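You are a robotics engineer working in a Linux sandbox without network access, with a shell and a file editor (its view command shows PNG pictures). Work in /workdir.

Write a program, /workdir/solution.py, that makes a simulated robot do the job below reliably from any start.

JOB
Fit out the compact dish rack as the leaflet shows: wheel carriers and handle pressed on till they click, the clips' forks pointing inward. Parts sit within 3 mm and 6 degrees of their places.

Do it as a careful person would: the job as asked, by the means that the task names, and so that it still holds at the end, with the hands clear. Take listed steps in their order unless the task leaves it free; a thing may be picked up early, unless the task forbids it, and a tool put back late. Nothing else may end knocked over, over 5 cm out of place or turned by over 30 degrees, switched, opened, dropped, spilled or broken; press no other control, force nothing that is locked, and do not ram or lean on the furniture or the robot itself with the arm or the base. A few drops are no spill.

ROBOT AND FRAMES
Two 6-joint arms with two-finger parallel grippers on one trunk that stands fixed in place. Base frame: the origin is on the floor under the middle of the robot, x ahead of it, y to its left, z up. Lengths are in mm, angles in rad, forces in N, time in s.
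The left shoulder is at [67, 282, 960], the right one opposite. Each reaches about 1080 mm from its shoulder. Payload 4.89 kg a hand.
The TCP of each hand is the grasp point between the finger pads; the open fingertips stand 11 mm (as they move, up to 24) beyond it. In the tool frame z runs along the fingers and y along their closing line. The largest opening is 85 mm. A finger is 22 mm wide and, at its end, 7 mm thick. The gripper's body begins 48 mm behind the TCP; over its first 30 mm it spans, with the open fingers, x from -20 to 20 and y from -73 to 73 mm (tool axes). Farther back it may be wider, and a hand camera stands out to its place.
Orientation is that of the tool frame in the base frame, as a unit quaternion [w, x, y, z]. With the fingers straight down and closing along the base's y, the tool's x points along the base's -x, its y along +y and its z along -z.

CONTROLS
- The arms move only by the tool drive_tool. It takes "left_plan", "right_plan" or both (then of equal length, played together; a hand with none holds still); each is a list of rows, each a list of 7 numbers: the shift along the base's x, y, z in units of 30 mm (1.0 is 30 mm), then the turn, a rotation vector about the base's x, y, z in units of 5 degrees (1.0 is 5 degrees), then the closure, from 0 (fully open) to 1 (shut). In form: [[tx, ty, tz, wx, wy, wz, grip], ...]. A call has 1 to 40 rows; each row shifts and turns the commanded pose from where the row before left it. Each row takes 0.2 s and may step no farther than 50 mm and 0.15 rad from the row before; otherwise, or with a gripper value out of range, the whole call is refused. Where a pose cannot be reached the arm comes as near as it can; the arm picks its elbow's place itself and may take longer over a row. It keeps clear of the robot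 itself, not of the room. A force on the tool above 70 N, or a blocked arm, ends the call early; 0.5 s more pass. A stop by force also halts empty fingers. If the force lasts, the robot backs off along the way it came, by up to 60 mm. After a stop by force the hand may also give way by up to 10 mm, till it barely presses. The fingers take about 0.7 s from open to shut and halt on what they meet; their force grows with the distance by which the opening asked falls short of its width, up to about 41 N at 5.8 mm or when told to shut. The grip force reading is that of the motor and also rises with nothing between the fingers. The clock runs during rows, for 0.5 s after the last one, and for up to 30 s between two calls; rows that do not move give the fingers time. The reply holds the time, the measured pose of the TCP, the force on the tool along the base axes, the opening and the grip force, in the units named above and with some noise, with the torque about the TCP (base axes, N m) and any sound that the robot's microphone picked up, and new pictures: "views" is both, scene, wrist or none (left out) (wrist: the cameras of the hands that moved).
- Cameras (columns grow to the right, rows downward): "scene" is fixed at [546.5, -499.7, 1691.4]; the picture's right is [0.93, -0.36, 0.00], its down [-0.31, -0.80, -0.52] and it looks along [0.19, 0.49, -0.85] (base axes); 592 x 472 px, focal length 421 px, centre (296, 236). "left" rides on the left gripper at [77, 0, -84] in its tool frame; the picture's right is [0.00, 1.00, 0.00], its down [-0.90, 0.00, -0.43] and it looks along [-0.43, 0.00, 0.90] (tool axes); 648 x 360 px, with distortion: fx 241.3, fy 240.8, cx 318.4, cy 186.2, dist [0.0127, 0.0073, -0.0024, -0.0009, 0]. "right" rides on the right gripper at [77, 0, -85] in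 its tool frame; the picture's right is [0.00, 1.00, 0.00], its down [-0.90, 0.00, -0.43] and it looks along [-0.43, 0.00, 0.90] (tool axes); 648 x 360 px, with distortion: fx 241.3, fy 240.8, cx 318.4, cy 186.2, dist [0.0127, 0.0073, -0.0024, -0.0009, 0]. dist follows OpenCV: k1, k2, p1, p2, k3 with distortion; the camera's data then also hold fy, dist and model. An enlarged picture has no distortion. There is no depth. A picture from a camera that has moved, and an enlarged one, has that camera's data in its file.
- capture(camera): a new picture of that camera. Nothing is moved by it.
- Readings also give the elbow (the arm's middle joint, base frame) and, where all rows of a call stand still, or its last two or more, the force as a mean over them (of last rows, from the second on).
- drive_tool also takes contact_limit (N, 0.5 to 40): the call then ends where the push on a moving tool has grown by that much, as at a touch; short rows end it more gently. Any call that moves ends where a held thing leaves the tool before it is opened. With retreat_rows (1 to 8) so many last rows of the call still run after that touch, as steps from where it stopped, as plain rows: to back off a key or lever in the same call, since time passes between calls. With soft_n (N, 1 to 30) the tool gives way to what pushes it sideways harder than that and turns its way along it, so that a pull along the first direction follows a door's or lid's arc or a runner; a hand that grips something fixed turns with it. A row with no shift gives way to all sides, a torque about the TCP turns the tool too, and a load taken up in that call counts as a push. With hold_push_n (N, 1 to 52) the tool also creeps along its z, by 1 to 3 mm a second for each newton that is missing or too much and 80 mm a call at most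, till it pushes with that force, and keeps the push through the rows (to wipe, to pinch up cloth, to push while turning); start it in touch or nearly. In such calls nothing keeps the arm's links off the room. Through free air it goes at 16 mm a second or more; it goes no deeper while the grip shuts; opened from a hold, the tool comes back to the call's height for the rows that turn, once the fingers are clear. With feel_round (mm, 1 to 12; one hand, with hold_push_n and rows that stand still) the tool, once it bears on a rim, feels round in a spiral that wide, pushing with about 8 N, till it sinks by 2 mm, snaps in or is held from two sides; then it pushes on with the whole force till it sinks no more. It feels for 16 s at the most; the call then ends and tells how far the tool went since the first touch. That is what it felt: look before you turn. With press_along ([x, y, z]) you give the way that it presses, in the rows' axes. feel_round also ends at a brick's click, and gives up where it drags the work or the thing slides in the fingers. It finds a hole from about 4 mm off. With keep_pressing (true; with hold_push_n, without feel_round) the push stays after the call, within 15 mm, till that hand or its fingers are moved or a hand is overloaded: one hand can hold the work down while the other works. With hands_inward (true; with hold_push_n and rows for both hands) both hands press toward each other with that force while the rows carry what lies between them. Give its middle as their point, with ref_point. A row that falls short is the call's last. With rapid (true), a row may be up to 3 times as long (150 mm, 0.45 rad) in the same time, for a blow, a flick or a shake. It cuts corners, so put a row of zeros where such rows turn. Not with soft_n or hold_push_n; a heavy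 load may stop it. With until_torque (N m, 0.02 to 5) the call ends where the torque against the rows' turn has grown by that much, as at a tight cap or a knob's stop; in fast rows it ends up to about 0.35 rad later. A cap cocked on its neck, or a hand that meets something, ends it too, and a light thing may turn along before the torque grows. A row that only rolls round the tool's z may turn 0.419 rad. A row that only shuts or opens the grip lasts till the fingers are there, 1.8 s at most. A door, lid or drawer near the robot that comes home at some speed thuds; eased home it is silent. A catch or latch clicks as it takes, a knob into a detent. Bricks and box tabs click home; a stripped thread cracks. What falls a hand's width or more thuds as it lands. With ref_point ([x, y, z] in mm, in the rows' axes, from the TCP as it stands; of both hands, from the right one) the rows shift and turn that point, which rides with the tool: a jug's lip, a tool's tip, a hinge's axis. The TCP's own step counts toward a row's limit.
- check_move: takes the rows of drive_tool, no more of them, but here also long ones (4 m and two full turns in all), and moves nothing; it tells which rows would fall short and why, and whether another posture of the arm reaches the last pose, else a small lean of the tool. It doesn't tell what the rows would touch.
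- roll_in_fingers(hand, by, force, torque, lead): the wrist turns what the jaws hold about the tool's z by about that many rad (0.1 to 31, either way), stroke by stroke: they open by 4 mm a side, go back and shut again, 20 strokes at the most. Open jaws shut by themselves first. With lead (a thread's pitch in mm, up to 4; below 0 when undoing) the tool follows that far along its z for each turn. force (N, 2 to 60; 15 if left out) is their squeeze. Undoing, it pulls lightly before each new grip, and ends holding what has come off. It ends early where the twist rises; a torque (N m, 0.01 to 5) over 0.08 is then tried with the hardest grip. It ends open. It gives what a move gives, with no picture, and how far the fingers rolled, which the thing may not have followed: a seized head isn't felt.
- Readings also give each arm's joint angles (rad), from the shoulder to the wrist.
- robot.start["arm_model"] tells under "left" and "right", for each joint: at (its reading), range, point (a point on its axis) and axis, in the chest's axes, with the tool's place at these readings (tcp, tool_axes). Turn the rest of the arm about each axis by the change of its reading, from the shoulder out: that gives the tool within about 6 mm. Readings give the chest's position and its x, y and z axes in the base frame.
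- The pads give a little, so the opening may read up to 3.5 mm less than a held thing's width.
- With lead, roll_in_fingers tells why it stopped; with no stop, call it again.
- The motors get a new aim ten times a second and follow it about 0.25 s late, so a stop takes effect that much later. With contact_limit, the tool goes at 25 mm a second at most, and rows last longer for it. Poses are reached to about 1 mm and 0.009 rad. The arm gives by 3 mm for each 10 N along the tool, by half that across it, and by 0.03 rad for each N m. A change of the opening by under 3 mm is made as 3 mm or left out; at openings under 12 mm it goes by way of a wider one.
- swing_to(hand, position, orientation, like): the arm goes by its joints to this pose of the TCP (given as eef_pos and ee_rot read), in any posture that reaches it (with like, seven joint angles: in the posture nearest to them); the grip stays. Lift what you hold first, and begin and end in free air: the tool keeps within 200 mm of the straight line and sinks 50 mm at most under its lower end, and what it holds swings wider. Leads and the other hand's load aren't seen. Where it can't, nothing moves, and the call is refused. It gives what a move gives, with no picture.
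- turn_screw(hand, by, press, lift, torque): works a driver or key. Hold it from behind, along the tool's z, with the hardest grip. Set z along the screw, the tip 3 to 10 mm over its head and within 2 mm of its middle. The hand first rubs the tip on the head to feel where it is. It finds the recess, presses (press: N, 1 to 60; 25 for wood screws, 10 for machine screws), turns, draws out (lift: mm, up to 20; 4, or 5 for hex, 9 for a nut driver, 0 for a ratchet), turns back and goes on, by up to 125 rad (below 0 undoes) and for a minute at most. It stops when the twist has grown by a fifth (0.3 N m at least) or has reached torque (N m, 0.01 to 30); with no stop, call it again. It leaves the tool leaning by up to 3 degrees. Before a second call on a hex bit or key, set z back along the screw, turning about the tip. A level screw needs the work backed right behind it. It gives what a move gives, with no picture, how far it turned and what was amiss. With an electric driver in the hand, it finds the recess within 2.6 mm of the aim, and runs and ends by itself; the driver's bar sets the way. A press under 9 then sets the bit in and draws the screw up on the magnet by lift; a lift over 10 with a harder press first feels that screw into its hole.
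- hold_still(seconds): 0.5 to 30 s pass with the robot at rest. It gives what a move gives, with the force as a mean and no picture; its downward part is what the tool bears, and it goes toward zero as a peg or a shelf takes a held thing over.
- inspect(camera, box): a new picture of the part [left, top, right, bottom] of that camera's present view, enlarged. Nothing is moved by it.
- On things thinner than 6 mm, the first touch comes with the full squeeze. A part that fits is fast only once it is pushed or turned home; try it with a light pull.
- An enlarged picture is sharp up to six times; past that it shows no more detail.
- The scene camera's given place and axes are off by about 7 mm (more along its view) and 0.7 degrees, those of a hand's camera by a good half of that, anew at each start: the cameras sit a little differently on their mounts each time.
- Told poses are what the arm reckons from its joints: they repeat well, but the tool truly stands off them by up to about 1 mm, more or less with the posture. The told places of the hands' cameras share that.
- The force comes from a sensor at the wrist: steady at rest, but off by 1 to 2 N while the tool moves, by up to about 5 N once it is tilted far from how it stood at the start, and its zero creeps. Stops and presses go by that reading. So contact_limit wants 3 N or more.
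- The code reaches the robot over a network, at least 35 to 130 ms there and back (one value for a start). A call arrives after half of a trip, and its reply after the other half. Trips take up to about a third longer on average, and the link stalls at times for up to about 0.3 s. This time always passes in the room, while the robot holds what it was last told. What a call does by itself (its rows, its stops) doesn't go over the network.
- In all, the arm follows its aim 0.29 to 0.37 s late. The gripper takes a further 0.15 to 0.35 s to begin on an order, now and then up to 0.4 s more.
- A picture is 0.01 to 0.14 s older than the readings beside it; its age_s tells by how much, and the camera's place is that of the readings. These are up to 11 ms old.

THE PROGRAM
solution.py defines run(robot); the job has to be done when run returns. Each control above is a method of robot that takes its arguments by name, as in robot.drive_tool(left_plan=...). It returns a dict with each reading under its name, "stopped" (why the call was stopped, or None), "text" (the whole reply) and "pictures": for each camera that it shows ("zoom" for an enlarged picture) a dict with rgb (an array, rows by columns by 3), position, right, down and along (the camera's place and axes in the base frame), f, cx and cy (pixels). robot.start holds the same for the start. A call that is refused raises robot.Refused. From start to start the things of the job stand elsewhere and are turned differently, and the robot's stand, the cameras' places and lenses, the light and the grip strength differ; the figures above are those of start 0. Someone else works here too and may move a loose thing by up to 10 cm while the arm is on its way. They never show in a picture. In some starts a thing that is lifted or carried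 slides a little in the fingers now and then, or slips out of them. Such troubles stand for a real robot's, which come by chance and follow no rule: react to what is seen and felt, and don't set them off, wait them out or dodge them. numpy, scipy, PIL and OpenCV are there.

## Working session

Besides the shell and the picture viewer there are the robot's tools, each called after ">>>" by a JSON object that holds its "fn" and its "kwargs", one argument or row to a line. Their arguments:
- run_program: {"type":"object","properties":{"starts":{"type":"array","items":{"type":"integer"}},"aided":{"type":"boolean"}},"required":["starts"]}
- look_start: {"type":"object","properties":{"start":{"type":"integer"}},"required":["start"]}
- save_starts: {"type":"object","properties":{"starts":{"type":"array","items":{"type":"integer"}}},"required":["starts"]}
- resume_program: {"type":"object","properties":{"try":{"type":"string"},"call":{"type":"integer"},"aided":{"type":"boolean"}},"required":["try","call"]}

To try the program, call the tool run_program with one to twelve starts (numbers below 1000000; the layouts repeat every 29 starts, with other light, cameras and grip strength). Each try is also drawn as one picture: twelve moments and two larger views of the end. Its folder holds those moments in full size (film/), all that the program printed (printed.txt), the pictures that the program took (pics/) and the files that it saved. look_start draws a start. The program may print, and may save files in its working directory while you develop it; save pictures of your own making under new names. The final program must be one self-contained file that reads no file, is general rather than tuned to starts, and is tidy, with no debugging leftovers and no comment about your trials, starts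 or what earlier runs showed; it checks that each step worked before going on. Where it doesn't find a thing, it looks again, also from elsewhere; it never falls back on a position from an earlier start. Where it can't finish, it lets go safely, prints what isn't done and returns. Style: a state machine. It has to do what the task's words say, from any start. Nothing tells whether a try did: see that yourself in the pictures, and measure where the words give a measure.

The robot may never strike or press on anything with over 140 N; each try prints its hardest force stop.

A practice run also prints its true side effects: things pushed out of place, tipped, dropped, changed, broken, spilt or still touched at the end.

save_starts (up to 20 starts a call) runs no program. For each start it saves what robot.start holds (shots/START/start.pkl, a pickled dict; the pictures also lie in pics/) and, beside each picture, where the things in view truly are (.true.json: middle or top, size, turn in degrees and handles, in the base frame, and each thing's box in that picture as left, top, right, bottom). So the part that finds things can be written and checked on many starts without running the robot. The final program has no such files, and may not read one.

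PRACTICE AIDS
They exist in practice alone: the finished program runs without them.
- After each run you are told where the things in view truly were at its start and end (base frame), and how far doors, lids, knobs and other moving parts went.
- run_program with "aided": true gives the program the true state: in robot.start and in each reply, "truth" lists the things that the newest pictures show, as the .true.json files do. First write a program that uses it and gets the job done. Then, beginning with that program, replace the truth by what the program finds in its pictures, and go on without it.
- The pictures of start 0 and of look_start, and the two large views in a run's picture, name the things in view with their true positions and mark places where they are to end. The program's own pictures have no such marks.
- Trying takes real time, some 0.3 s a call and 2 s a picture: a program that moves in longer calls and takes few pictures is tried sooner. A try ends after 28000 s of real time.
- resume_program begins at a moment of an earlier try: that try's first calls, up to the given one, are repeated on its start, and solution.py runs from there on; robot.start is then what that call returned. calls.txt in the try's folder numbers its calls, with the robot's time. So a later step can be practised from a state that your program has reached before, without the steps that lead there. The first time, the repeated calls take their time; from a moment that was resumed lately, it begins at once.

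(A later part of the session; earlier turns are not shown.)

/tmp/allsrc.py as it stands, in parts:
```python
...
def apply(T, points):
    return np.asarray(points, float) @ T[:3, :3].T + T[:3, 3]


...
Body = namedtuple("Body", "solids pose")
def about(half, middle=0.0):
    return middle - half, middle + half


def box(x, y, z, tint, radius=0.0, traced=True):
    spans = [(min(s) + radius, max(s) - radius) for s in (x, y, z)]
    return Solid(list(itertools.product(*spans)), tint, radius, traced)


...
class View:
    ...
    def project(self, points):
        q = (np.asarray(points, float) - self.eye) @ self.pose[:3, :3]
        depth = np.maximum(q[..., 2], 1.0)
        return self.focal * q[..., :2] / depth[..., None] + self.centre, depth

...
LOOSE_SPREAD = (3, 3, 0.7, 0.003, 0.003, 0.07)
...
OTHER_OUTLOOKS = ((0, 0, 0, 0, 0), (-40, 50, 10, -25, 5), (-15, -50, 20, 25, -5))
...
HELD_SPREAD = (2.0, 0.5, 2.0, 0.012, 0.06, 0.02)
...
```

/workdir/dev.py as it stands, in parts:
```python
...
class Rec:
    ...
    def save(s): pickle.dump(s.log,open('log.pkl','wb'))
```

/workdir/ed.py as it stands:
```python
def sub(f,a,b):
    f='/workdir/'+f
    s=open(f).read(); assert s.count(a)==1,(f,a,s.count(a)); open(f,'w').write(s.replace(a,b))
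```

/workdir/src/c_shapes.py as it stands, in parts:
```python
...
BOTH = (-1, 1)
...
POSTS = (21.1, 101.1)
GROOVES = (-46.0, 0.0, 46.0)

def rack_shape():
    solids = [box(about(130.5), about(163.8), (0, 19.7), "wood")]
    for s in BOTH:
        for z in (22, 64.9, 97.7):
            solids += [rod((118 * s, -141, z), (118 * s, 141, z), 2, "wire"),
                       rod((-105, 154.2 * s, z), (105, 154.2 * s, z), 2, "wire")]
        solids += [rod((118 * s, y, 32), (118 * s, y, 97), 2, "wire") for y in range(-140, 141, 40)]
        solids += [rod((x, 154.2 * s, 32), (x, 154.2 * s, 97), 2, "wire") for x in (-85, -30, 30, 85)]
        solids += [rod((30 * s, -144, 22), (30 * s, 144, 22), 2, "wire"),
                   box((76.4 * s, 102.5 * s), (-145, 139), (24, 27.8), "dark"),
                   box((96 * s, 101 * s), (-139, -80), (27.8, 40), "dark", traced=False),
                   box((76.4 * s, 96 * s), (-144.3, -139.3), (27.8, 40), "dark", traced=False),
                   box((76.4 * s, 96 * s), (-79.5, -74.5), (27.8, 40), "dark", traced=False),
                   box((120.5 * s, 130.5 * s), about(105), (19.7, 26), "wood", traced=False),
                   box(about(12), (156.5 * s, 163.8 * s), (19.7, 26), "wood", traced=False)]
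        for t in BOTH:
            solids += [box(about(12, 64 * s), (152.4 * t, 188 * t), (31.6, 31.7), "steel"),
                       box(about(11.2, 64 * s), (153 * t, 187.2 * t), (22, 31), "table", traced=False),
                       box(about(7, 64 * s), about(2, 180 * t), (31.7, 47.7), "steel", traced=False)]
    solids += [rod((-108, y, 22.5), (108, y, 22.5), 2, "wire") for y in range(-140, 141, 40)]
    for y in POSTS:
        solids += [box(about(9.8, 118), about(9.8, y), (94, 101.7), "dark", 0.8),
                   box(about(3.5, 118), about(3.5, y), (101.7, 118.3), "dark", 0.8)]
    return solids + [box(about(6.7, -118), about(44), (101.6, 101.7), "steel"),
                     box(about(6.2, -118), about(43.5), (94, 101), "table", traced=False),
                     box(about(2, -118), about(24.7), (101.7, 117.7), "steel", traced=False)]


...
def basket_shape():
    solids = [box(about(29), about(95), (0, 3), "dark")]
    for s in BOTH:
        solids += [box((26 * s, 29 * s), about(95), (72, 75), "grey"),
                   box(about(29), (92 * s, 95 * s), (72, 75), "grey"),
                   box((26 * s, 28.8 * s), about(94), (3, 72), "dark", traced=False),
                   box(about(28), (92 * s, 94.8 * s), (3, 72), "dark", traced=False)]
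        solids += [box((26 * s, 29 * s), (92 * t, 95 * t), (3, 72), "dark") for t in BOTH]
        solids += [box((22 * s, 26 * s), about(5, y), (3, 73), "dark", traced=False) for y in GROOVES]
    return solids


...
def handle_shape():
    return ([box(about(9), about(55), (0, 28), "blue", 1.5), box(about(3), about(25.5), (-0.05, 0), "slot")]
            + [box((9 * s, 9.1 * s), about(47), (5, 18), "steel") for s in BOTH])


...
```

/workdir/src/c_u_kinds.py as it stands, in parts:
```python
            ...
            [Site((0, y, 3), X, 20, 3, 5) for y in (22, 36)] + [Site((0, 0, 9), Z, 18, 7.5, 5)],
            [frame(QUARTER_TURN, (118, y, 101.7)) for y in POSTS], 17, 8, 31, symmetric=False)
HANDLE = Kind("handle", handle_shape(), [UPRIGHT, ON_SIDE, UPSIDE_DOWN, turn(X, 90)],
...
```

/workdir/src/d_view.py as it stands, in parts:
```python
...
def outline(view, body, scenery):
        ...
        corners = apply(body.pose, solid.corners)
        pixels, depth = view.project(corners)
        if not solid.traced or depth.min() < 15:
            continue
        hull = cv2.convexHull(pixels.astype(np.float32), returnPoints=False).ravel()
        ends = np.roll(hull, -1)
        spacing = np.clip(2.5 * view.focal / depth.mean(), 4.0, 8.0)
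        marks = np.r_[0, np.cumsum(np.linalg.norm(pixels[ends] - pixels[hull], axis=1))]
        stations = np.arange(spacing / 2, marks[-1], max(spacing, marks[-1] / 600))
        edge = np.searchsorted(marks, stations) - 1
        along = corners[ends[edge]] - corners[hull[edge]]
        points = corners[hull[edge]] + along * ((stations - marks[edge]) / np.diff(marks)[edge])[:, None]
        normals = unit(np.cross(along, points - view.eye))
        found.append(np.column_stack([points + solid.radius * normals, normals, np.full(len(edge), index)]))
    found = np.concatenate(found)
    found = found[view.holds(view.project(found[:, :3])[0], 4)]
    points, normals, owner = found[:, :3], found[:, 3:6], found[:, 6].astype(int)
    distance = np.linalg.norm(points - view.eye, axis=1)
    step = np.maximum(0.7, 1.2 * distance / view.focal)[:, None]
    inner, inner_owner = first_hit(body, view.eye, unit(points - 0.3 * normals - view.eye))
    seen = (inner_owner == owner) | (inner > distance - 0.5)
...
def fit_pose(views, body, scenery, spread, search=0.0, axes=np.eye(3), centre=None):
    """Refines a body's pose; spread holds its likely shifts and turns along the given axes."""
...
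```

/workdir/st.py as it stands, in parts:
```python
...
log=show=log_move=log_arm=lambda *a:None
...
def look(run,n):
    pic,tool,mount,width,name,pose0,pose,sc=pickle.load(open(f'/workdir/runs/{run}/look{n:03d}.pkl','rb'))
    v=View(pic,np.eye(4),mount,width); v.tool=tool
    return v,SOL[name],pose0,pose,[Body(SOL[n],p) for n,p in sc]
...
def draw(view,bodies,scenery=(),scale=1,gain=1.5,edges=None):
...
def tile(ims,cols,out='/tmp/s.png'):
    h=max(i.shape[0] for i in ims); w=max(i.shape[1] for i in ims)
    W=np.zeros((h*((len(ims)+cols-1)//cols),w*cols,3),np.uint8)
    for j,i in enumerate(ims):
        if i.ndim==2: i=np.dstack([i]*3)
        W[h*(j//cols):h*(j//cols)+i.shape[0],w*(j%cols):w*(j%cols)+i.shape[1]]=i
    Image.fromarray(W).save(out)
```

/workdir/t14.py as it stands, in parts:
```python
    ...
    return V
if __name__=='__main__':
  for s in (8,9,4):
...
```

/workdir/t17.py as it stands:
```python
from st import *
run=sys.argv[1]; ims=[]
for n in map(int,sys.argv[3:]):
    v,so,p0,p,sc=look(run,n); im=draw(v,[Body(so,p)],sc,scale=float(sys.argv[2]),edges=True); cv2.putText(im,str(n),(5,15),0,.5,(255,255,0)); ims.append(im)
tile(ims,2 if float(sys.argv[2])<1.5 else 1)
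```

View /tmp/s.png

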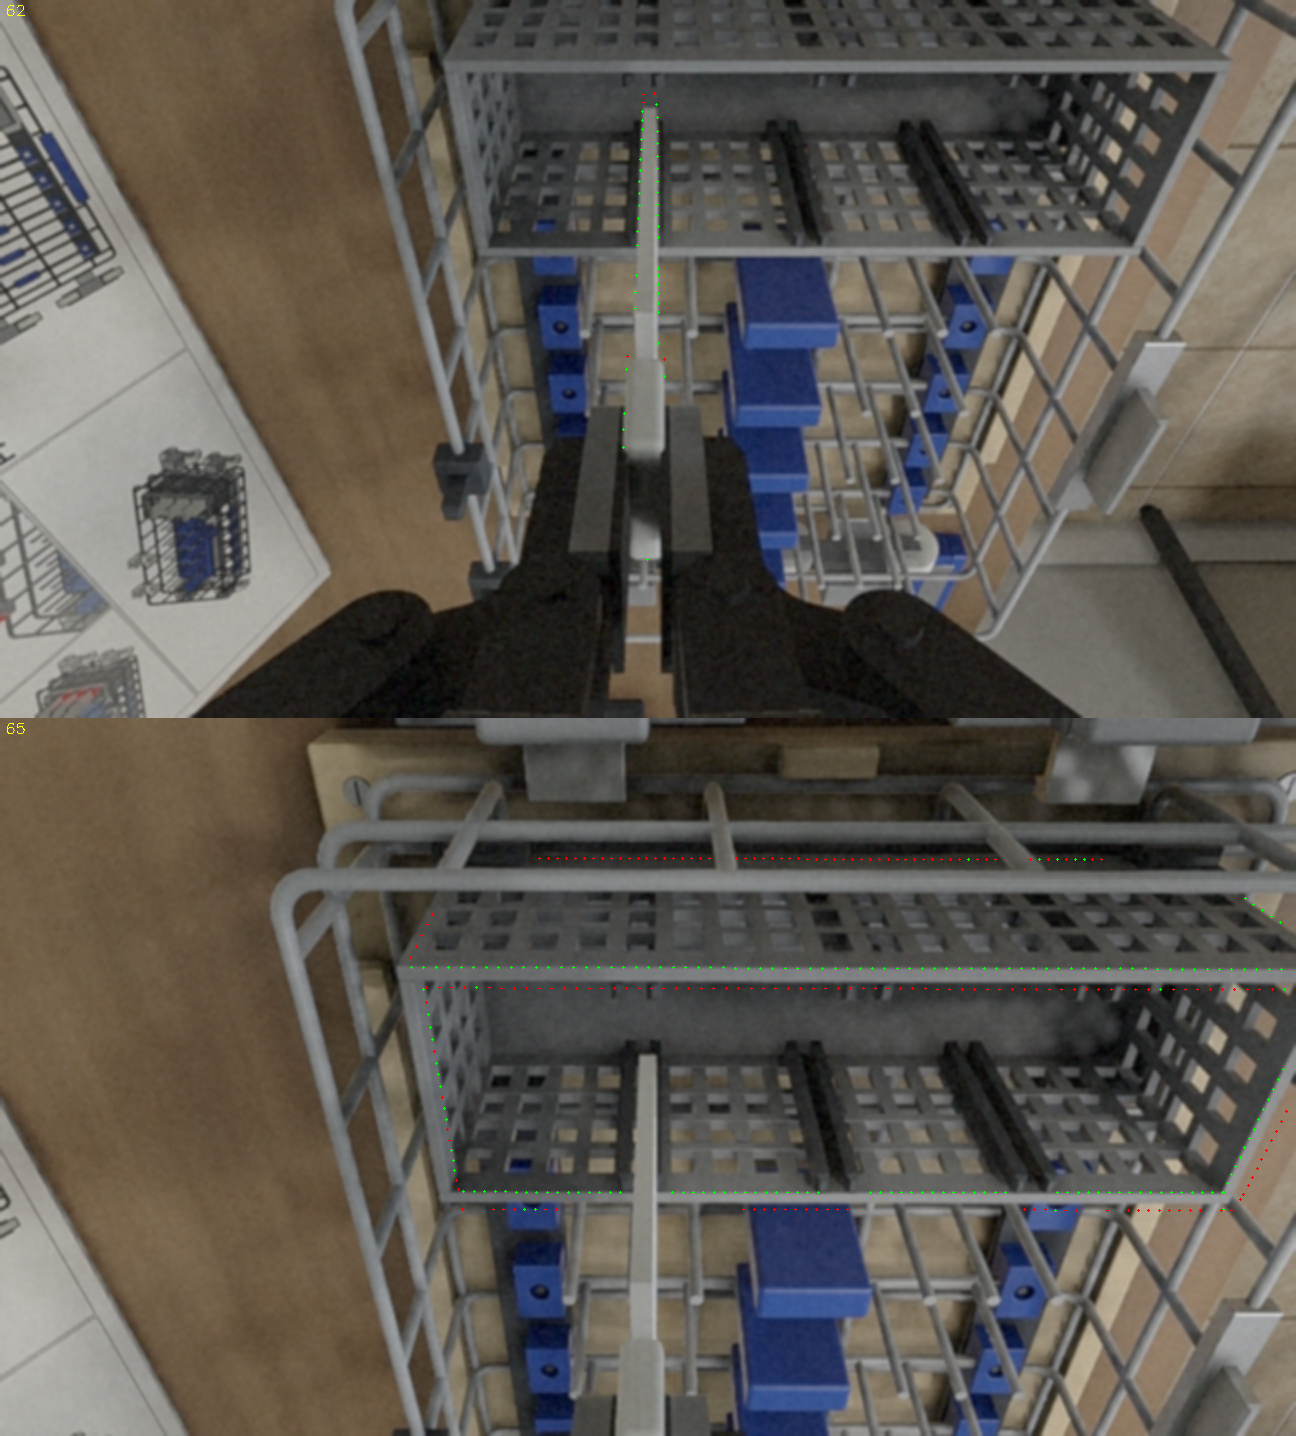

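```bash
cd /workdir; cat > t18.py <<'E'
from st import *
import re
def looks(name,state,runs=None):
    out=[]
    for f in sorted(glob.glob('runs/01[34]_start*/log.txt')) if runs is None else runs:
        st=None
        for l in open(f):
            if '==' in l: st=l.split()[-1]
            m=re.search(r'look#(\d+) (.*?) shift',l)
            if m and m.group(2)==name and st==state: out.append((f.split('/')[1],int(m.group(1))))
    return out
if __name__=='__main__':
  L=looks('divider','sight'); print(len(L)); ims=[]
  for run,n in L[::2][:16]:
    v,so,p0,p,sc=look(run,n); im=draw(v,[Body(so,p)],sc,scale=2,edges=True)
    q=v.project(apply(p,[[0,25.5,0],[0,-25.5,0]]))[0]; q=q[q[:,1].argmin()]*2
    x,y=int(q[0]),int(q[1]); im=np.pad(im,((60,400),(60,60),(0,0)))[y+30:y+420,x+20:x+100].copy(); cv2.putText(im,run[9:]+'#%d'%n,(2,12),0,.4,(255,255,0)); ims.append(im)
  tile(ims,16)
E
python3 t18.py; python3 -c "
from PIL import Image
i=Image.open('/tmp/s.png'); i.resize((int(i.width*1.2),int(i.height*1.2)),Image.BICUBIC).save('/tmp/s.png')"
```

```text
35
```

View /tmp/s.png

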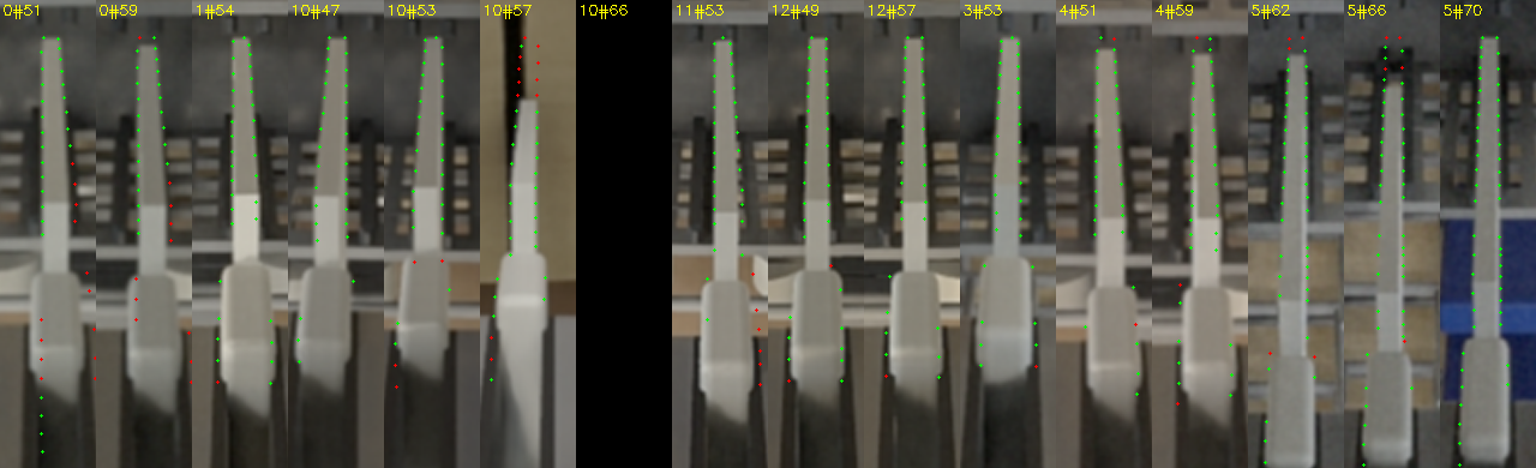

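```bash
cd /workdir; cat > stats.py <<'E'
import re,sys,glob,collections,numpy as np
R=collections.defaultdict(list)
for f in sorted(sum([glob.glob(f'runs/{r}_start*/log.txt') for r in sys.argv[1].split(',')],[])):
    cur=None
    for l in open(f):
        m=re.search(r'MOVE (.*?) (left|right) .*> (\S+) w(\d+) tilt (\S+)',l)
        if m: mv=m.groups()
        if '== insert' in l: cur=[]; R[mv[0]].append((f.split('/')[1][9:],mv,cur))
        elif '==' in l: cur=None
        m=re.search(r'     (\w+) off \[(.*?)\]',l)
        if m and cur is not None and m.group(1)!='above': cur.append((m.group(1),np.array(m.group(2).split(),float),'snap' in l))
for k in R:
    if len(sys.argv)>2 and k[:4] not in sys.argv[2]: continue
    direct=[c for _,_,c in R[k] if c and not any(t in('felt','probe') for t,_,_ in c)]
    E=np.array([c[-1][1] for c in direct])
    print(k,len(R[k]),'direct',len(direct),'end mean',E.mean(0).round(1),'sd',E.std(0).round(1),'zmax',E[:,2].max())
    for s,mv,c in R[k]:
        if c and (any(t in('felt','probe') for t,_,_ in c) or c[-1][1][2]>3): print('    ',s,mv[1][0],mv[2],'w'+mv[3],mv[4],' '.join('%s(%.1f %.1f %.1f)%s'%(t[0],*v,'*'*sn) for t,v,sn in c))
E
python3 stats.py 013,014 | awk '!/^     (3|7) . S0 w18/ || n++<8'
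```

```text
wheel carrier 39 direct 39 end mean [ 0.1 -0.1  0.7] sd [0.4 0.5 0.4] zmax 1.52
tine row 48 direct 45 end mean [ 0.1  0.2 -0.2] sd [0.3 0.3 1. ] zmax 3.58
     0 l S0 w12 0/0 i(0.3 0.1 8.3) f(0.1 2.5 -0.8)
     10 l S2 w12 0/0 i(0.3 0.4 3.8) p(0.6 0.1 3.6)
     12 l S1 w12 0/0 i(0.5 -0.0 6.9) f(-2.1 3.0 -0.4)
     7 l S3 w12 15/15 i(0.7 -0.0 6.7) f(-1.2 0.9 4.0) p(-1.1 0.7 4.0)
     7 l S3 w12 15/15 i(0.2 0.1 4.6) p(-0.6 -0.3 3.1)
basket 14 direct 6 end mean [0.  0.3 2.2] sd [0.7 0.3 0.8] zmax 3.46
     0 r S0 w3 0/0 i(0.8 0.0 14.7) f(-3.9 -1.0 0.7)
     11 r S0 w3 0/0 i(-0.2 -0.4 15.2) f(-1.0 -0.3 10.4)
     11 r S0 w3 0/0 i(0.3 0.1 16.0) f(-4.7 0.5 2.0) p(-4.3 0.7 1.9)
     12 r S0 w3 0/0 i(-0.0 -0.0 15.5) f(-2.0 -1.3 2.4) p(-1.2 -0.5 2.6)
     4 r S0 w3 0/0 i(-0.2 0.2 4.4) p(-1.0 0.6 3.5)
     4 r S0 w3 0/0 i(0.1 0.6 15.9) f(-1.4 0.0 2.6) p(-1.4 0.1 2.4)
     5 r S0 w3 0/0 i(-0.5 -0.7 14.5) f(-5.4 2.8 9.2)
     5 r S0 w3 0/0 i(-0.1 -0.6 12.9) f(-4.5 0.7 8.7)
     5 r S0 w3 0/0 i(0.3 0.4 14.2) f(-4.3 -2.9 9.2)
divider 32 direct 22 end mean [ 0.2  0.  -0.1] sd [0.4 0.3 1.4] zmax 5.44
     0 r S1 w6 1/0 i(0.0 0.8 68.8) f(-0.4 0.6 -1.8)
     10 r S1 w6 1/0 i(0.2 0.3 5.5) p(0.6 0.3 5.4)
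     10 r S1 w6 1/0 i(0.1 0.0 75.9) f(3.1 -4.5 72.5)
     10 r S1 w6 1/0 i(-0.5 -0.2 74.1) f(3.0 -0.3 67.3)
     4 r S0 w6 1/0 i(0.0 -0.4 70.0) f(1.9 2.4 -0.9)
     4 r S2 w6 2/0 i(-0.1 -0.4 70.0) f(-4.2 -3.4 68.0)
     4 r S2 w6 2/0 i(0.3 0.2 69.7) f(1.1 1.9 -0.4)
     5 r S0 w6 15/15 i(-0.6 0.0 71.1) f(0.4 -5.6 69.5)
     5 r S0 w6 15/15 i(-0.2 0.3 70.1) f(0.7 -6.0 67.9)
     5 r S0 w6 15/15 i(0.0 0.4 69.1) f(1.1 -5.1 67.1)
     7 r S0 w6 1/0 i(0.5 -0.1 70.2) f(-1.1 1.6 0.8)
clip 15 direct 11 end mean [-0.2  0.4  2.2] sd [0.3 0.5 0.5] zmax 3.02
     0 l S1 w20 15/15 i(0.4 0.4 14.4) f(2.1 1.2 1.5) p(2.1 1.4 1.4)
     3 l S1 w20 15/15 i(0.1 0.4 14.0) f(-2.2 0.3 1.4)
     4 l S1 w20 15/15 i(-0.2 -0.3 3.0) p(-0.2 -0.3 3.0)
     7 l S1 w20 15/15 i(0.6 0.2 16.0) f(0.7 0.2 2.7) p(0.6 0.2 2.7)
     7 r S0 w20 30/30 i(-0.4 -0.2 15.9) f(-2.1 0.0 2.5) p(-2.2 -0.1 2.5)
handle 33 direct 5 end mean [ 0.1 -0.  -0.8] sd [0.4 0.1 1.1] zmax 0.65
     3 l S0 w18 60/30 i(1.1 0.0 16.8) f(-1.2 -5.4 16.6)
     3 l S0 w18 60/30 i(0.3 0.1 16.6) f(-2.2 -5.0 16.4)
     3 l S0 w18 60/30 i(0.2 0.3 16.6) f(-2.1 -4.8 16.5)
     3 l S0 w18 60/30 i(-0.1 -0.3 17.1) f(-5.2 1.7 16.6)
     3 l S0 w18 60/30 i(0.2 -0.4 17.4) f(-4.6 2.5 17.1)
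     3 l S0 w18 60/30 i(0.3 0.3 16.8) f(-4.5 3.3 16.7)
     3 l S0 w18 60/30 i(0.2 0.1 16.6) f(-4.1 1.9 16.4)
     3 l S0 w18 60/30 i(0.2 -0.4 16.6) f(-4.8 2.7 16.1)
```

```bash
cd /workdir; cat > t19.py <<'E'
from st import *
from t18 import looks
L=looks('clip','verify'); ims=[]
for run,n in L[:8]:
    v,so,p0,p,sc=look(run,n); im=draw(v,[],sc,scale=1,gain=1.8); cv2.putText(im,run[9:]+'#%d'%n,(2,12),0,.4,(255,255,0)); ims.append(im[:,100:548])
L=looks('rack','sight'); 
tile(ims[:6],3)
E
python3 t19.py
```

```text
(no output)
```

View /tmp/s.png

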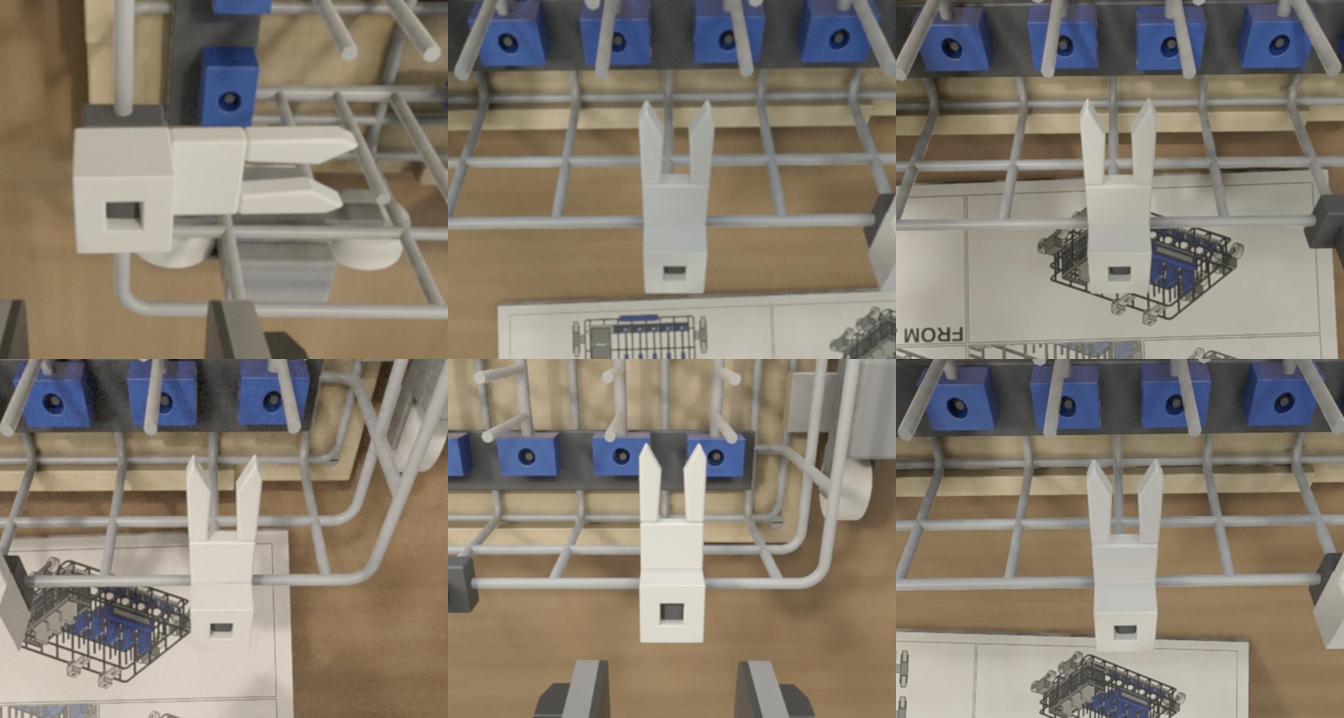

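View /workdir/runs/014_start4/film.png

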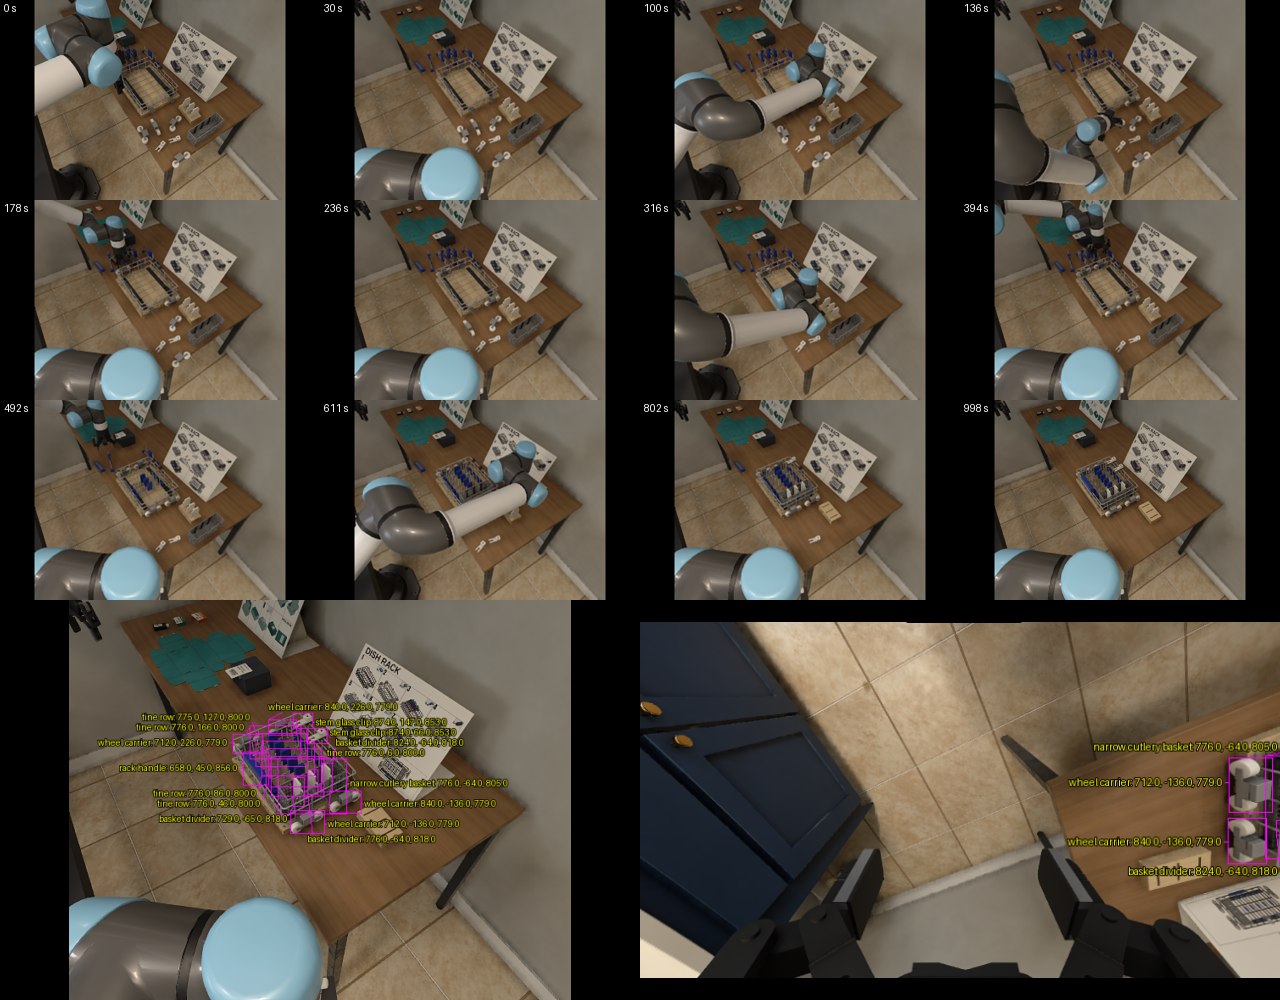

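```bash
cd /workdir; grep -v "==" runs/014_start3/log.txt | grep -v fitted | awk '/MOVE handle/{p=1} p' | head -36 | cut -c1-140; echo; grep -v "==" runs/014_start7/log.txt | grep -v fitted | awk '/MOVE handle/{p=1} p' | grep -E "MOVE|TROU|look|stock" | cut -c1-140 | (head -16; echo ...; tail -n 22)
```

```text
[360] MOVE handle left r1(615,479) > r3(651,-248) w28 tilt 45/45 cost 12.5
[363]     look#68 handle shift [9.43 4.26 0.24] rot [-0.01 -0.    0.34] support 0.22 n 147
[363] TROUBLE the handle isn't where it was seen
[387] stock {} [('hand', 1, 646.0, 437.0, 0.56)]
[387] MOVE handle left r1(646,437) > r3(644,369) w28 tilt 45/45 cost 12.5
[390]     look#69 handle shift [-1.71 -1.08  0.31] rot [-0.03 -0.01  0.14] support 0.61 n 146
[393]     down off [0.35 0.05 0.53] 0.2deg F [-2.3  0.9  1. ] w 37.8  
[394]     shut off [0.35 0.05 0.53] 0.2deg F [-2.   0.8  0.8] w 28.1  
[397]     look#70 handle shift [-0.57  0.14 -0.72] rot [-0.38 -0.3  -0.4 ] support 0.56 n 71
[401]     set off [-0.1   0.54 -1.32] 0.2deg F [-0.3  0.5  0.9] w 28.1 stopped in row 2 (left hand): the force on the tool changed by as muc
[403] MOVE handle left r3(644,370) > S0 w18 tilt 60/30 cost 6.5
[406]     look#71 handle shift [-1.56  0.57 -0.19] rot [-0.01 -0.02 -0.  ] support 0.90 n 60
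[410]     down off [-0.12  0.14  0.33] 0.3deg F [-2.2 -0.1  1.1] w 27.7  
[411]     shut off [-0.22  0.24  0.33] 0.3deg F [-2.  -0.4  1.6] w 18.3  
[415]     look#72 handle shift [ 0.17 -0.74 -0.27] rot [ 0.33 -0.08 -0.19] support 0.81 n 59
[416]     look#73 rack shift [-1.4  -1.42  0.08] rot [-0.01  0.02 -0.19] support 0.64 n 785
[419]     above off [ 0.78 -0.08 -0.66] 0.3deg F [-1.8  0.5  0.4] w 17.9  
[420]     in off [ 1.08  0.02 16.84] 0.2deg F [-1.7  1.1  1.6] w 17.9 stopped in row 1 (left hand): the force on the tool changed by as much
[421]     felt off [-1.22 -5.38 16.64] 0.3deg F [ 0.1 -0.4  9.9] w 17.9  
[424]     look#74 handle shift [-0.27  0.03 -0.01] rot [0.46 0.21 0.63] support 0.79 n 56
[425]     look#75 rack shift [-1.48 -1.43 -0.1 ] rot [-0.01  0.02 -0.17] support 0.64 n 771
[428]     above off [0.25 0.19 0.29] 0.4deg F [-1.2  0.8 -0.1] w 17.9  
[429]     in off [ 0.35  0.09 16.59] 0.4deg F [-1.3  1.   1.3] w 17.9 stopped in row 1 (left hand): the force on the tool changed by as much
[430]     felt off [-2.25 -5.01 16.39] 0.4deg F [1.5 1.1 6.6] w 17.9  
[433]     look#76 handle shift [ 0.02 -0.3   0.4 ] rot [ 0.53 -0.2  -0.22] support 0.83 n 58
[434]     look#77 rack shift [-1.35 -1.48  0.16] rot [-0.02  0.02 -0.21] support 0.65 n 735
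[436]     above off [0.02 0.51 0.  ] 0.3deg F [-1.7  0.1  0.1] w 17.9  
[437]     in off [ 0.22  0.31 16.6 ] 0.2deg F [-1.   0.3  1.2] w 17.9 stopped in row 1 (left hand): the force on the tool changed by as much
[438]     felt off [-2.08 -4.79 16.5 ] 0.5deg F [0.9 1.2 8.3] w 17.9  
[438] TROUBLE the handle doesn't go home
[443]     look#78 handle shift [-0.81  0.08 -0.3 ] rot [-0.72 -0.65 -0.2 ] support 0.98 n 56
[445]     set off [-0.12 -0.04 -1.48] 0.3deg F [-1.8  0.   1.9] w 17.9 stopped in row 2 (left hand): the force on the tool changed by as muc
[447] MOVE handle left r3(643,371) > S0 w18 tilt 60/30 cost 6.5
[450]     look#79 handle shift [-0.14 -0.88  0.17] rot [-0.01  0.01  0.24] support 0.96 n 96
[452]     down off [ 0.9   0.22 -0.14] 0.2deg F [-2.3  0.   1.4] w 27.7  
[453]     shut off [ 0.9   0.22 -0.24] 0.2deg F [-2.3  0.2  1.5] w 17.9  

[426] MOVE handle left r1(654,315) > r5(644,233) w28 tilt 45/45 cost 12.5
[430]     look#73 handle shift [ 2.52  2.76 -0.51] rot [ 0.01  0.   -0.59] support 0.48 n 203
[430] TROUBLE the handle isn't where it was seen
[454] stock {} [('hand', 1, 659.0, 318.0, 0.45)]
[454] MOVE handle left r1(659,317) > r5(644,235) w28 tilt 45/45 cost 12.5
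[457]     look#74 handle shift [-1.65  0.36 -0.43] rot [ 0.   -0.   -0.06] support 0.42 n 202
[457] TROUBLE the handle isn't where it was seen
[480] stock {} [('hand', 1, 659.0, 318.0, 0.43)]
[480] MOVE handle left r1(659,317) > r5(644,247) w28 tilt 45/45 cost 12.5
[483]     look#75 handle shift [-1.5   0.93 -0.55] rot [ 0.01 -0.   -0.02] support 0.48 n 203
[483] TROUBLE the handle isn't where it was seen
[506] stock {} [('hand', 1, 659.0, 318.0, 0.45)]
[506] MOVE handle left r1(659,317) > r5(644,219) w28 tilt 45/45 cost 12.5
[509]     look#76 handle shift [-1.67  0.43 -0.54] rot [ 0.01 -0.   -0.03] support 0.47 n 202
[509] TROUBLE the handle isn't where it was seen
[532] stock {} [('hand', 1, 659.0, 318.0, 0.42)]
...
```

```bash
cd /workdir; python3 - <<'E'
from st import *
ims=[]
for run,n in (('014_start3',68),('014_start3',69),('014_start3',70),('014_start3',72),('014_start7',73),('014_start7',74)):
    v,so,p0,p,sc=look(run,n); im=draw(v,[Body(so,p)],sc,scale=1,edges=True); cv2.putText(im,run[9:]+'#%d'%n,(2,12),0,.4,(255,255,0)); ims.append(im)
tile(ims,2)
E
python3 -c "
from PIL import Image
i=Image.open('/tmp/s.png'); i.resize((int(i.width*1.2),int(i.height*1.2)),Image.BICUBIC).save('/tmp/s.png')"
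```

```text
(no output)
```

View /tmp/s.png

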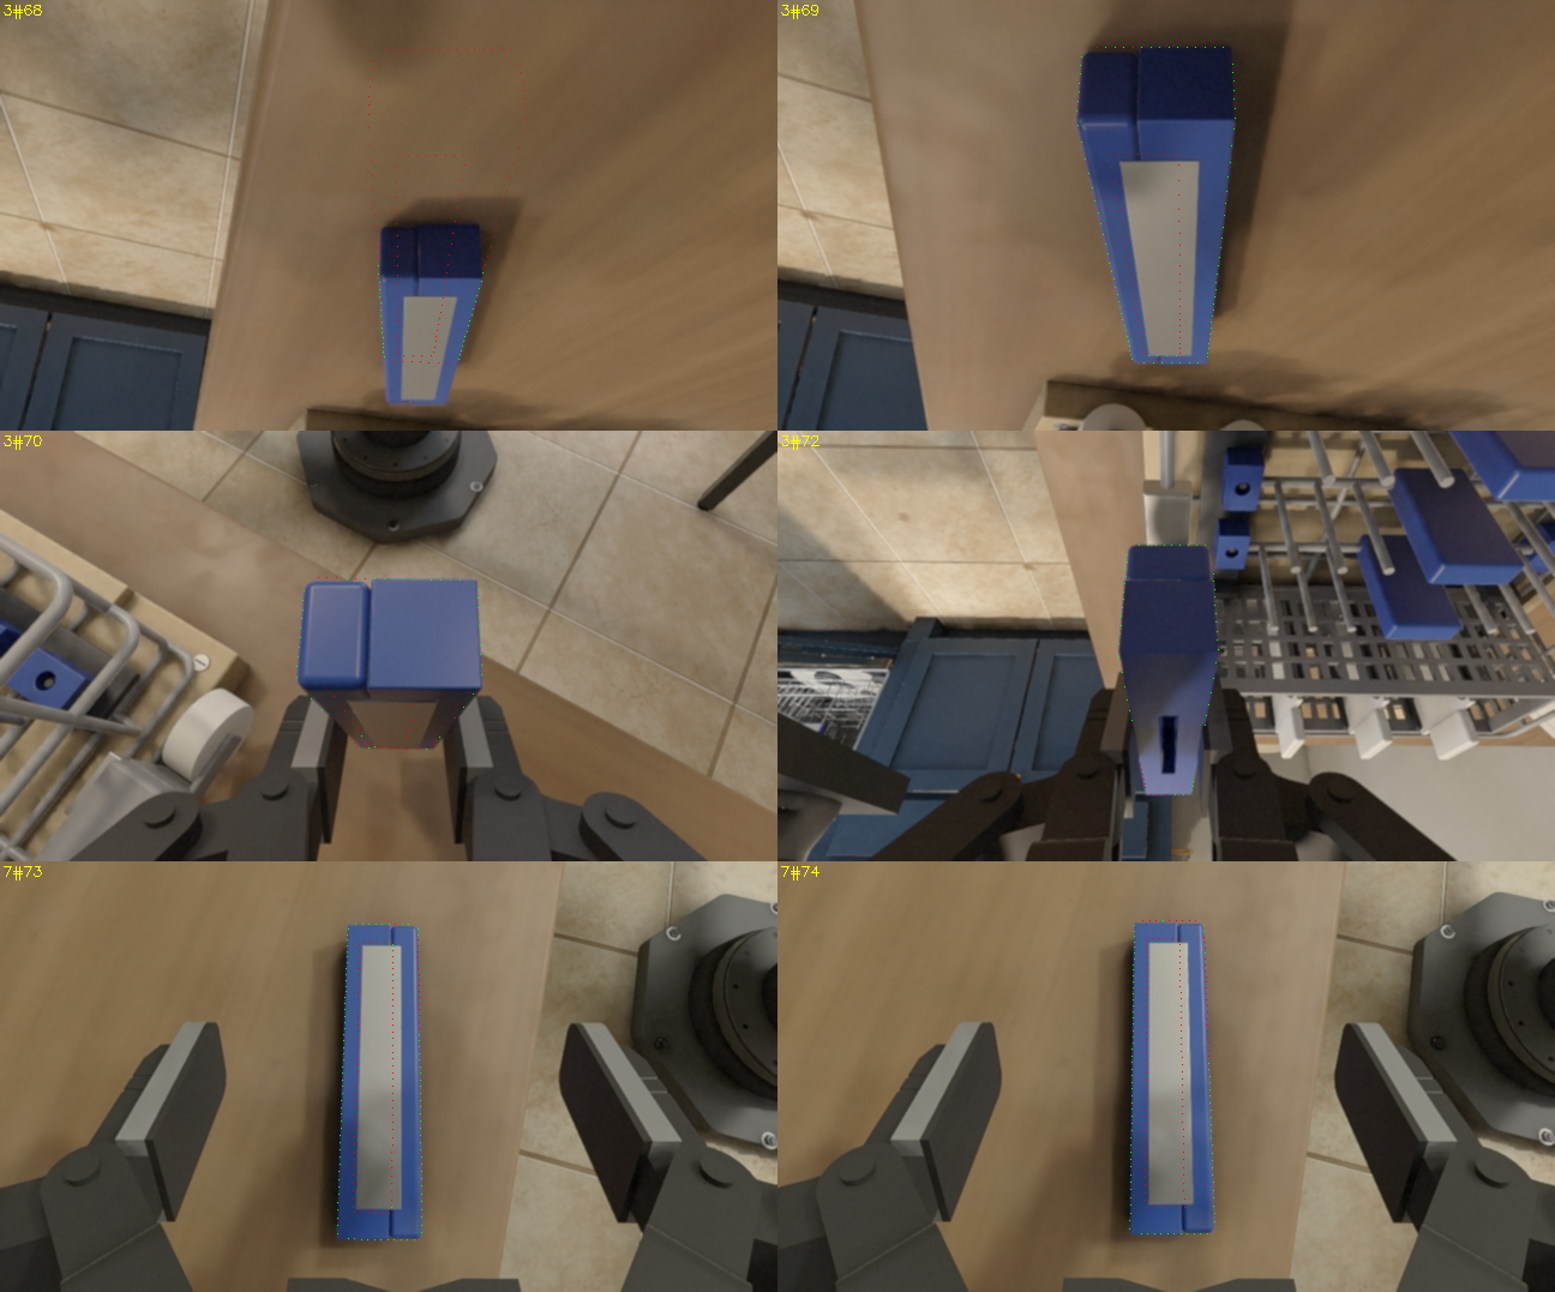

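```bash
cd /workdir
for s in 1 12 7; do echo "--- $s"; grep -v "==" runs/014_start$s/log.txt | grep -B5 -A3 -E "HEARD.*force|TROUBLE the right|HEARD thud" | cut -c1-210 | head -24; done; grep -h HEARD runs/014_start*/log.txt | sed 's/^\[[0-9]*\]//; s/row [0-9]*//' | cut -c1-120 | sort | uniq -c
```

```text
--- 1
[137]     look#19 wheel carrier shift [ 0.51  1.33 -0.06] rot [ 1.36 -0.42 -0.08] support 0.97 n 90
[138]     look#20 rack shift [ 0.56  0.72 -0.06] rot [-0.01 -0.06  0.05] support 0.76 n 553
[141]     above off [0.83 0.11 0.24] 0.3deg F [ 0.  -0.6 -0.8] w 36.0  
[142]     in off [0.23 0.31 5.24] 0.3deg F [-0.7 -0.1  0.7] w 36.0 stopped in row 2 (left hand): the force on the tool changed by as much as was asked; the commanded pose now lies on the row's line, as far a 
[143]     pressed off [0.23 0.31 3.54] 0.4deg F [-6.5  1.4 23.7] w 36.0  
[144]     HEARD snap stopped in row 2 (left hand): the force on the tool passed its limit at 70 N (the readings are from after the stop); the commanded pose is now the mea
[144]     pressed off [0.43 0.41 0.14] 0.3deg F [ 0.1 -0.2  1.8] w 36.0 stopped in row 2 (left hand): the force on the tool passed its limit at 70 N (the readings are from after the stop); the commanded pose is
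[147]     look#21 wheel carrier shift [0.56 0.72 0.01] rot [-0.06  0.16  0.26] support 0.91 n 143
[147] MOVE tine row left r0(746,308) > S1 w12 tilt 0/0 cost 0.3
--- 12
[104]     look#13 wheel carrier shift [ 0.8   0.21 -0.76] rot [ 0.86 -0.81 -0.4 ] support 0.87 n 104
[105]     look#14 rack shift [ 0.52  2.27 -0.87] rot [-0.03  0.02 -0.17] support 0.71 n 560
[108]     above off [-0.49 -0.32  0.21] 0.1deg F [-0.1  0.5 -0.5] w 36.0  
[109]     in off [-0.49 -0.02  5.81] 0.1deg F [0.  0.  0.2] w 36.0 stopped in row 2 (left hand): the force on the tool changed by as much as was asked; the commanded pose now lies on the row's line, as far a 
[110]     pressed off [-0.49  0.08  4.31] 0.2deg F [-6.5  0.9 23.8] w 36.0  
[111]     HEARD snap stopped in row 3 (left hand): the force on the tool passed its limit at 70 N (the readings are from after the stop); the commanded pose is now the mea
[111]     pressed off [-0.69 -0.12  0.61] 0.2deg F [-1.8  0.4  2.7] w 36.0 stopped in row 3 (left hand): the force on the tool passed its limit at 70 N (the readings are from after the stop); the commanded pose
[114]     look#15 wheel carrier shift [-0.02 -0.11  0.8 ] rot [0.28 0.34 0.32] support 0.92 n 140
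[114] MOVE wheel carrier right r1(962,-208) > r1(711,-230) w36 tilt 15/15 cost 14.7
--- 7
[272]     look#47 tine row shift [ 0.4   0.49 -0.42] rot [0.11 0.04 0.21] support 0.72 n 266
[272] MOVE basket right r0(883,-397) > S0 w3 tilt 0/0 cost 0.3
[276]     look#48 basket shift [-2.92 -2.17 -0.05] rot [0.   0.02 0.06] support 0.69 n 316
[279]     down off [ 0.36 -0.05 -0.33] 0.3deg F [0.4 0.2 0.9] w 15.0  
[280]     shut off [ 0.36 -0.15 -0.23] 0.3deg F [ 1.  -0.5  0.3] w 2.8  
[282]     HEARD thud stopped in row 8 (right hand): the held thing left the tool; the commanded pose is now the measured one
[282] TROUBLE the right hand didn't get where it should: stopped in row 8 (right hand): the held thing left the tool; the commanded pose is now the measured one
[309]   fitted tine row 3 [ 0.85  0.38 -0.62] 0.6 0.8 827
[309]   fitted tine row 4 [ 0.92  0.67 -0.29] 0.5 0.82 725
[309]   fitted tine row 2 [ 0.19  0.73 -0.24] 0.9 0.78 858
     37      HEARD snap None
      2      HEARD snap stopped in  (left hand): the force on the tool passed its limit at 70 N (the readings are from after the
      1      HEARD thud None
      1      HEARD thud stopped in  (right hand): the held thing left the tool; the commanded pose is now the measured one
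```

```bash
cd /workdir; python3 - <<'E'
from ed import sub
sub('src/c_shapes.py','GROOVES = (-46.0, 0.0, 46.0)','GROOVES = (-47.2, 0.0, 47.2)')
sub('src/c_shapes.py','''box(about(9.8, 118), about(9.8, y), (94, 101.7), "dark", 0.8),
                   box(about(3.5, 118), about(3.5, y), (101.7, 118.3), "dark", 0.8)]''','''box(about(9.8, 118), about(9.8, y), (93.7, 103.7), "dark", 0.8),
                   box(about(3.5, 118), about(3.5, y), (103.7, 119.7), "dark", 0.8)]''')
sub('src/c_u_kinds.py','(118, y, 101.7)) for y in POSTS], 17,','(118, y, 103.7)) for y in POSTS], 16,')
sub('src/c_shapes.py','''        solids += [box((26 * s, 29 * s), about(95), (72, 75), "grey"),
                   box(about(29), (92 * s, 95 * s), (72, 75), "grey"),
                   box((26 * s, 28.8 * s), about(94), (3, 72), "dark", traced=False),
                   box(about(28), (92 * s, 94.8 * s), (3, 72), "dark", traced=False)]
        solids += [box((26 * s, 29 * s), (92 * t, 95 * t), (3, 72), "dark") for t in BOTH]
''','''        solids += [box((26 * s, 29 * s), about(95), (74.9, 75), "grey"),
                   box(about(29), (92 * s, 95 * s), (74.9, 75), "grey"),
                   box((26 * s, 28.9 * s), about(94), (3, 74.9), "dark", traced=False),
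                   box(about(28), (92 * s, 94.9 * s), (3, 74.9), "dark", traced=False)]
        solids += [box((26 * s, 29 * s), (92 * t, 95 * t), (3, 74.9), "dark") for t in BOTH]
''')
sub('src/c_shapes.py','''    return ([box(about(9), about(55), (0, 28), "blue", 1.5), box(about(3), about(25.5), (-0.05, 0), "slot")]
            + [box((9 * s, 9.1 * s), about(47), (5, 18), "steel") for s in BOTH])
''','''    return ([box(about(9), about(55), (0, 18), "blue"), box(about(9), about(55), (18, 28), "blue", 1.5)]
            + [box((9 * s, 9.2 * s), about(47), (6, 22), "steel") for s in BOTH]
            + [box(about(2.5), about(25), (-0.05, 0), "slot")])
''')
sub('src/d_view.py','''        stations = np.arange(spacing / 2, marks[-1], max(spacing, marks[-1] / 600))
''','''        stations = np.arange(spacing / 2, marks[-1], max(spacing, marks[-1] / 600))
        if len(corners) == 8:
            short = (np.diff(marks) > 3) & (np.diff(marks) < 3 * spacing)
            stations = np.r_[stations, (marks[:-1] + np.outer((0.35, 0.5, 0.65), np.diff(marks)))[:, short].ravel()]
''')
E
cat > t20.py <<'E'
from st import *
from t18 import looks
def refit(run,n,state,name):
    v,so,p0,p,sc=look(run,n)
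    if state=='sight' and name!='host': q,f=fit_pose([v],Body(so,p0),sc,HELD_SPREAD,8,axes=v.tool[:3,:3],centre=v.tool[:3,3])
    else: q,f=fit_pose([v],Body(so,p0),sc,LOOSE_SPREAD,10)
    return v,so,p0,p,q,f,sc
if __name__=='__main__':
  L=looks('divider','sight'); ims=[]
  for run,n in L[::2][:16]:
    v,so,p0,p,q,f,sc=refit(run,n,'sight','divider'); im=draw(v,[Body(so,q)],sc,scale=2,edges=True); print(run,n,(q-p)[:3,3],round(f.support,2),f.count)
    q=v.project(apply(q,[[0,25.5,0],[0,-25.5,0]]))[0]; q=q[q[:,1].argmin()]*2
    x,y=int(q[0]),int(q[1]); im=np.pad(im,((60,400),(60,60),(0,0)))[y+30:y+420,x+20:x+100].copy(); cv2.putText(im,run[9:]+'#%d'%n,(2,12),0,.4,(255,255,0)); ims.append(im)
  tile(ims,16)
E
python3 t20.py; python3 -c "
from PIL import Image
i=Image.open('/tmp/s.png'); i.resize((int(i.width*1.2),int(i.height*1.2)),Image.BICUBIC).save('/tmp/s.png')"
```

```text
013_start0 51 [ 0.   -0.11 -0.17] 0.67 51
013_start0 59 [ 0.03 -1.81 -0.38] 0.73 44
014_start1 54 [-0.12  2.88 -0.4 ] 0.85 41
014_start10 47 [-0.   -0.27 -0.4 ] 1.0 37
014_start10 53 [-0.01 -0.04  0.04] 0.9 40
014_start10 57 [-5.58  0.32 -1.75] 0.55 53
014_start10 66 [ 0.    0.   -0.02] 1.0 14
014_start11 53 [ 0.01 -0.44  0.35] 0.85 44
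014_start12 49 [ 0.   -0.24 -0.64] 0.95 43
014_start12 57 [0.07 9.66 1.88] 0.82 47
014_start3 53 [ 0.05 -8.06  0.73] 0.87 46
014_start4 51 [ 0.06 -2.41 -0.16] 0.97 39
014_start4 59 [0.04 5.86 0.63] 0.9 41
014_start5 62 [ 0.08  4.34 -0.84] 0.96 49
014_start5 66 [0.09 7.73 0.88] 0.93 48
014_start5 70 [ 0.01  1.03 -1.9 ] 1.0 60
```

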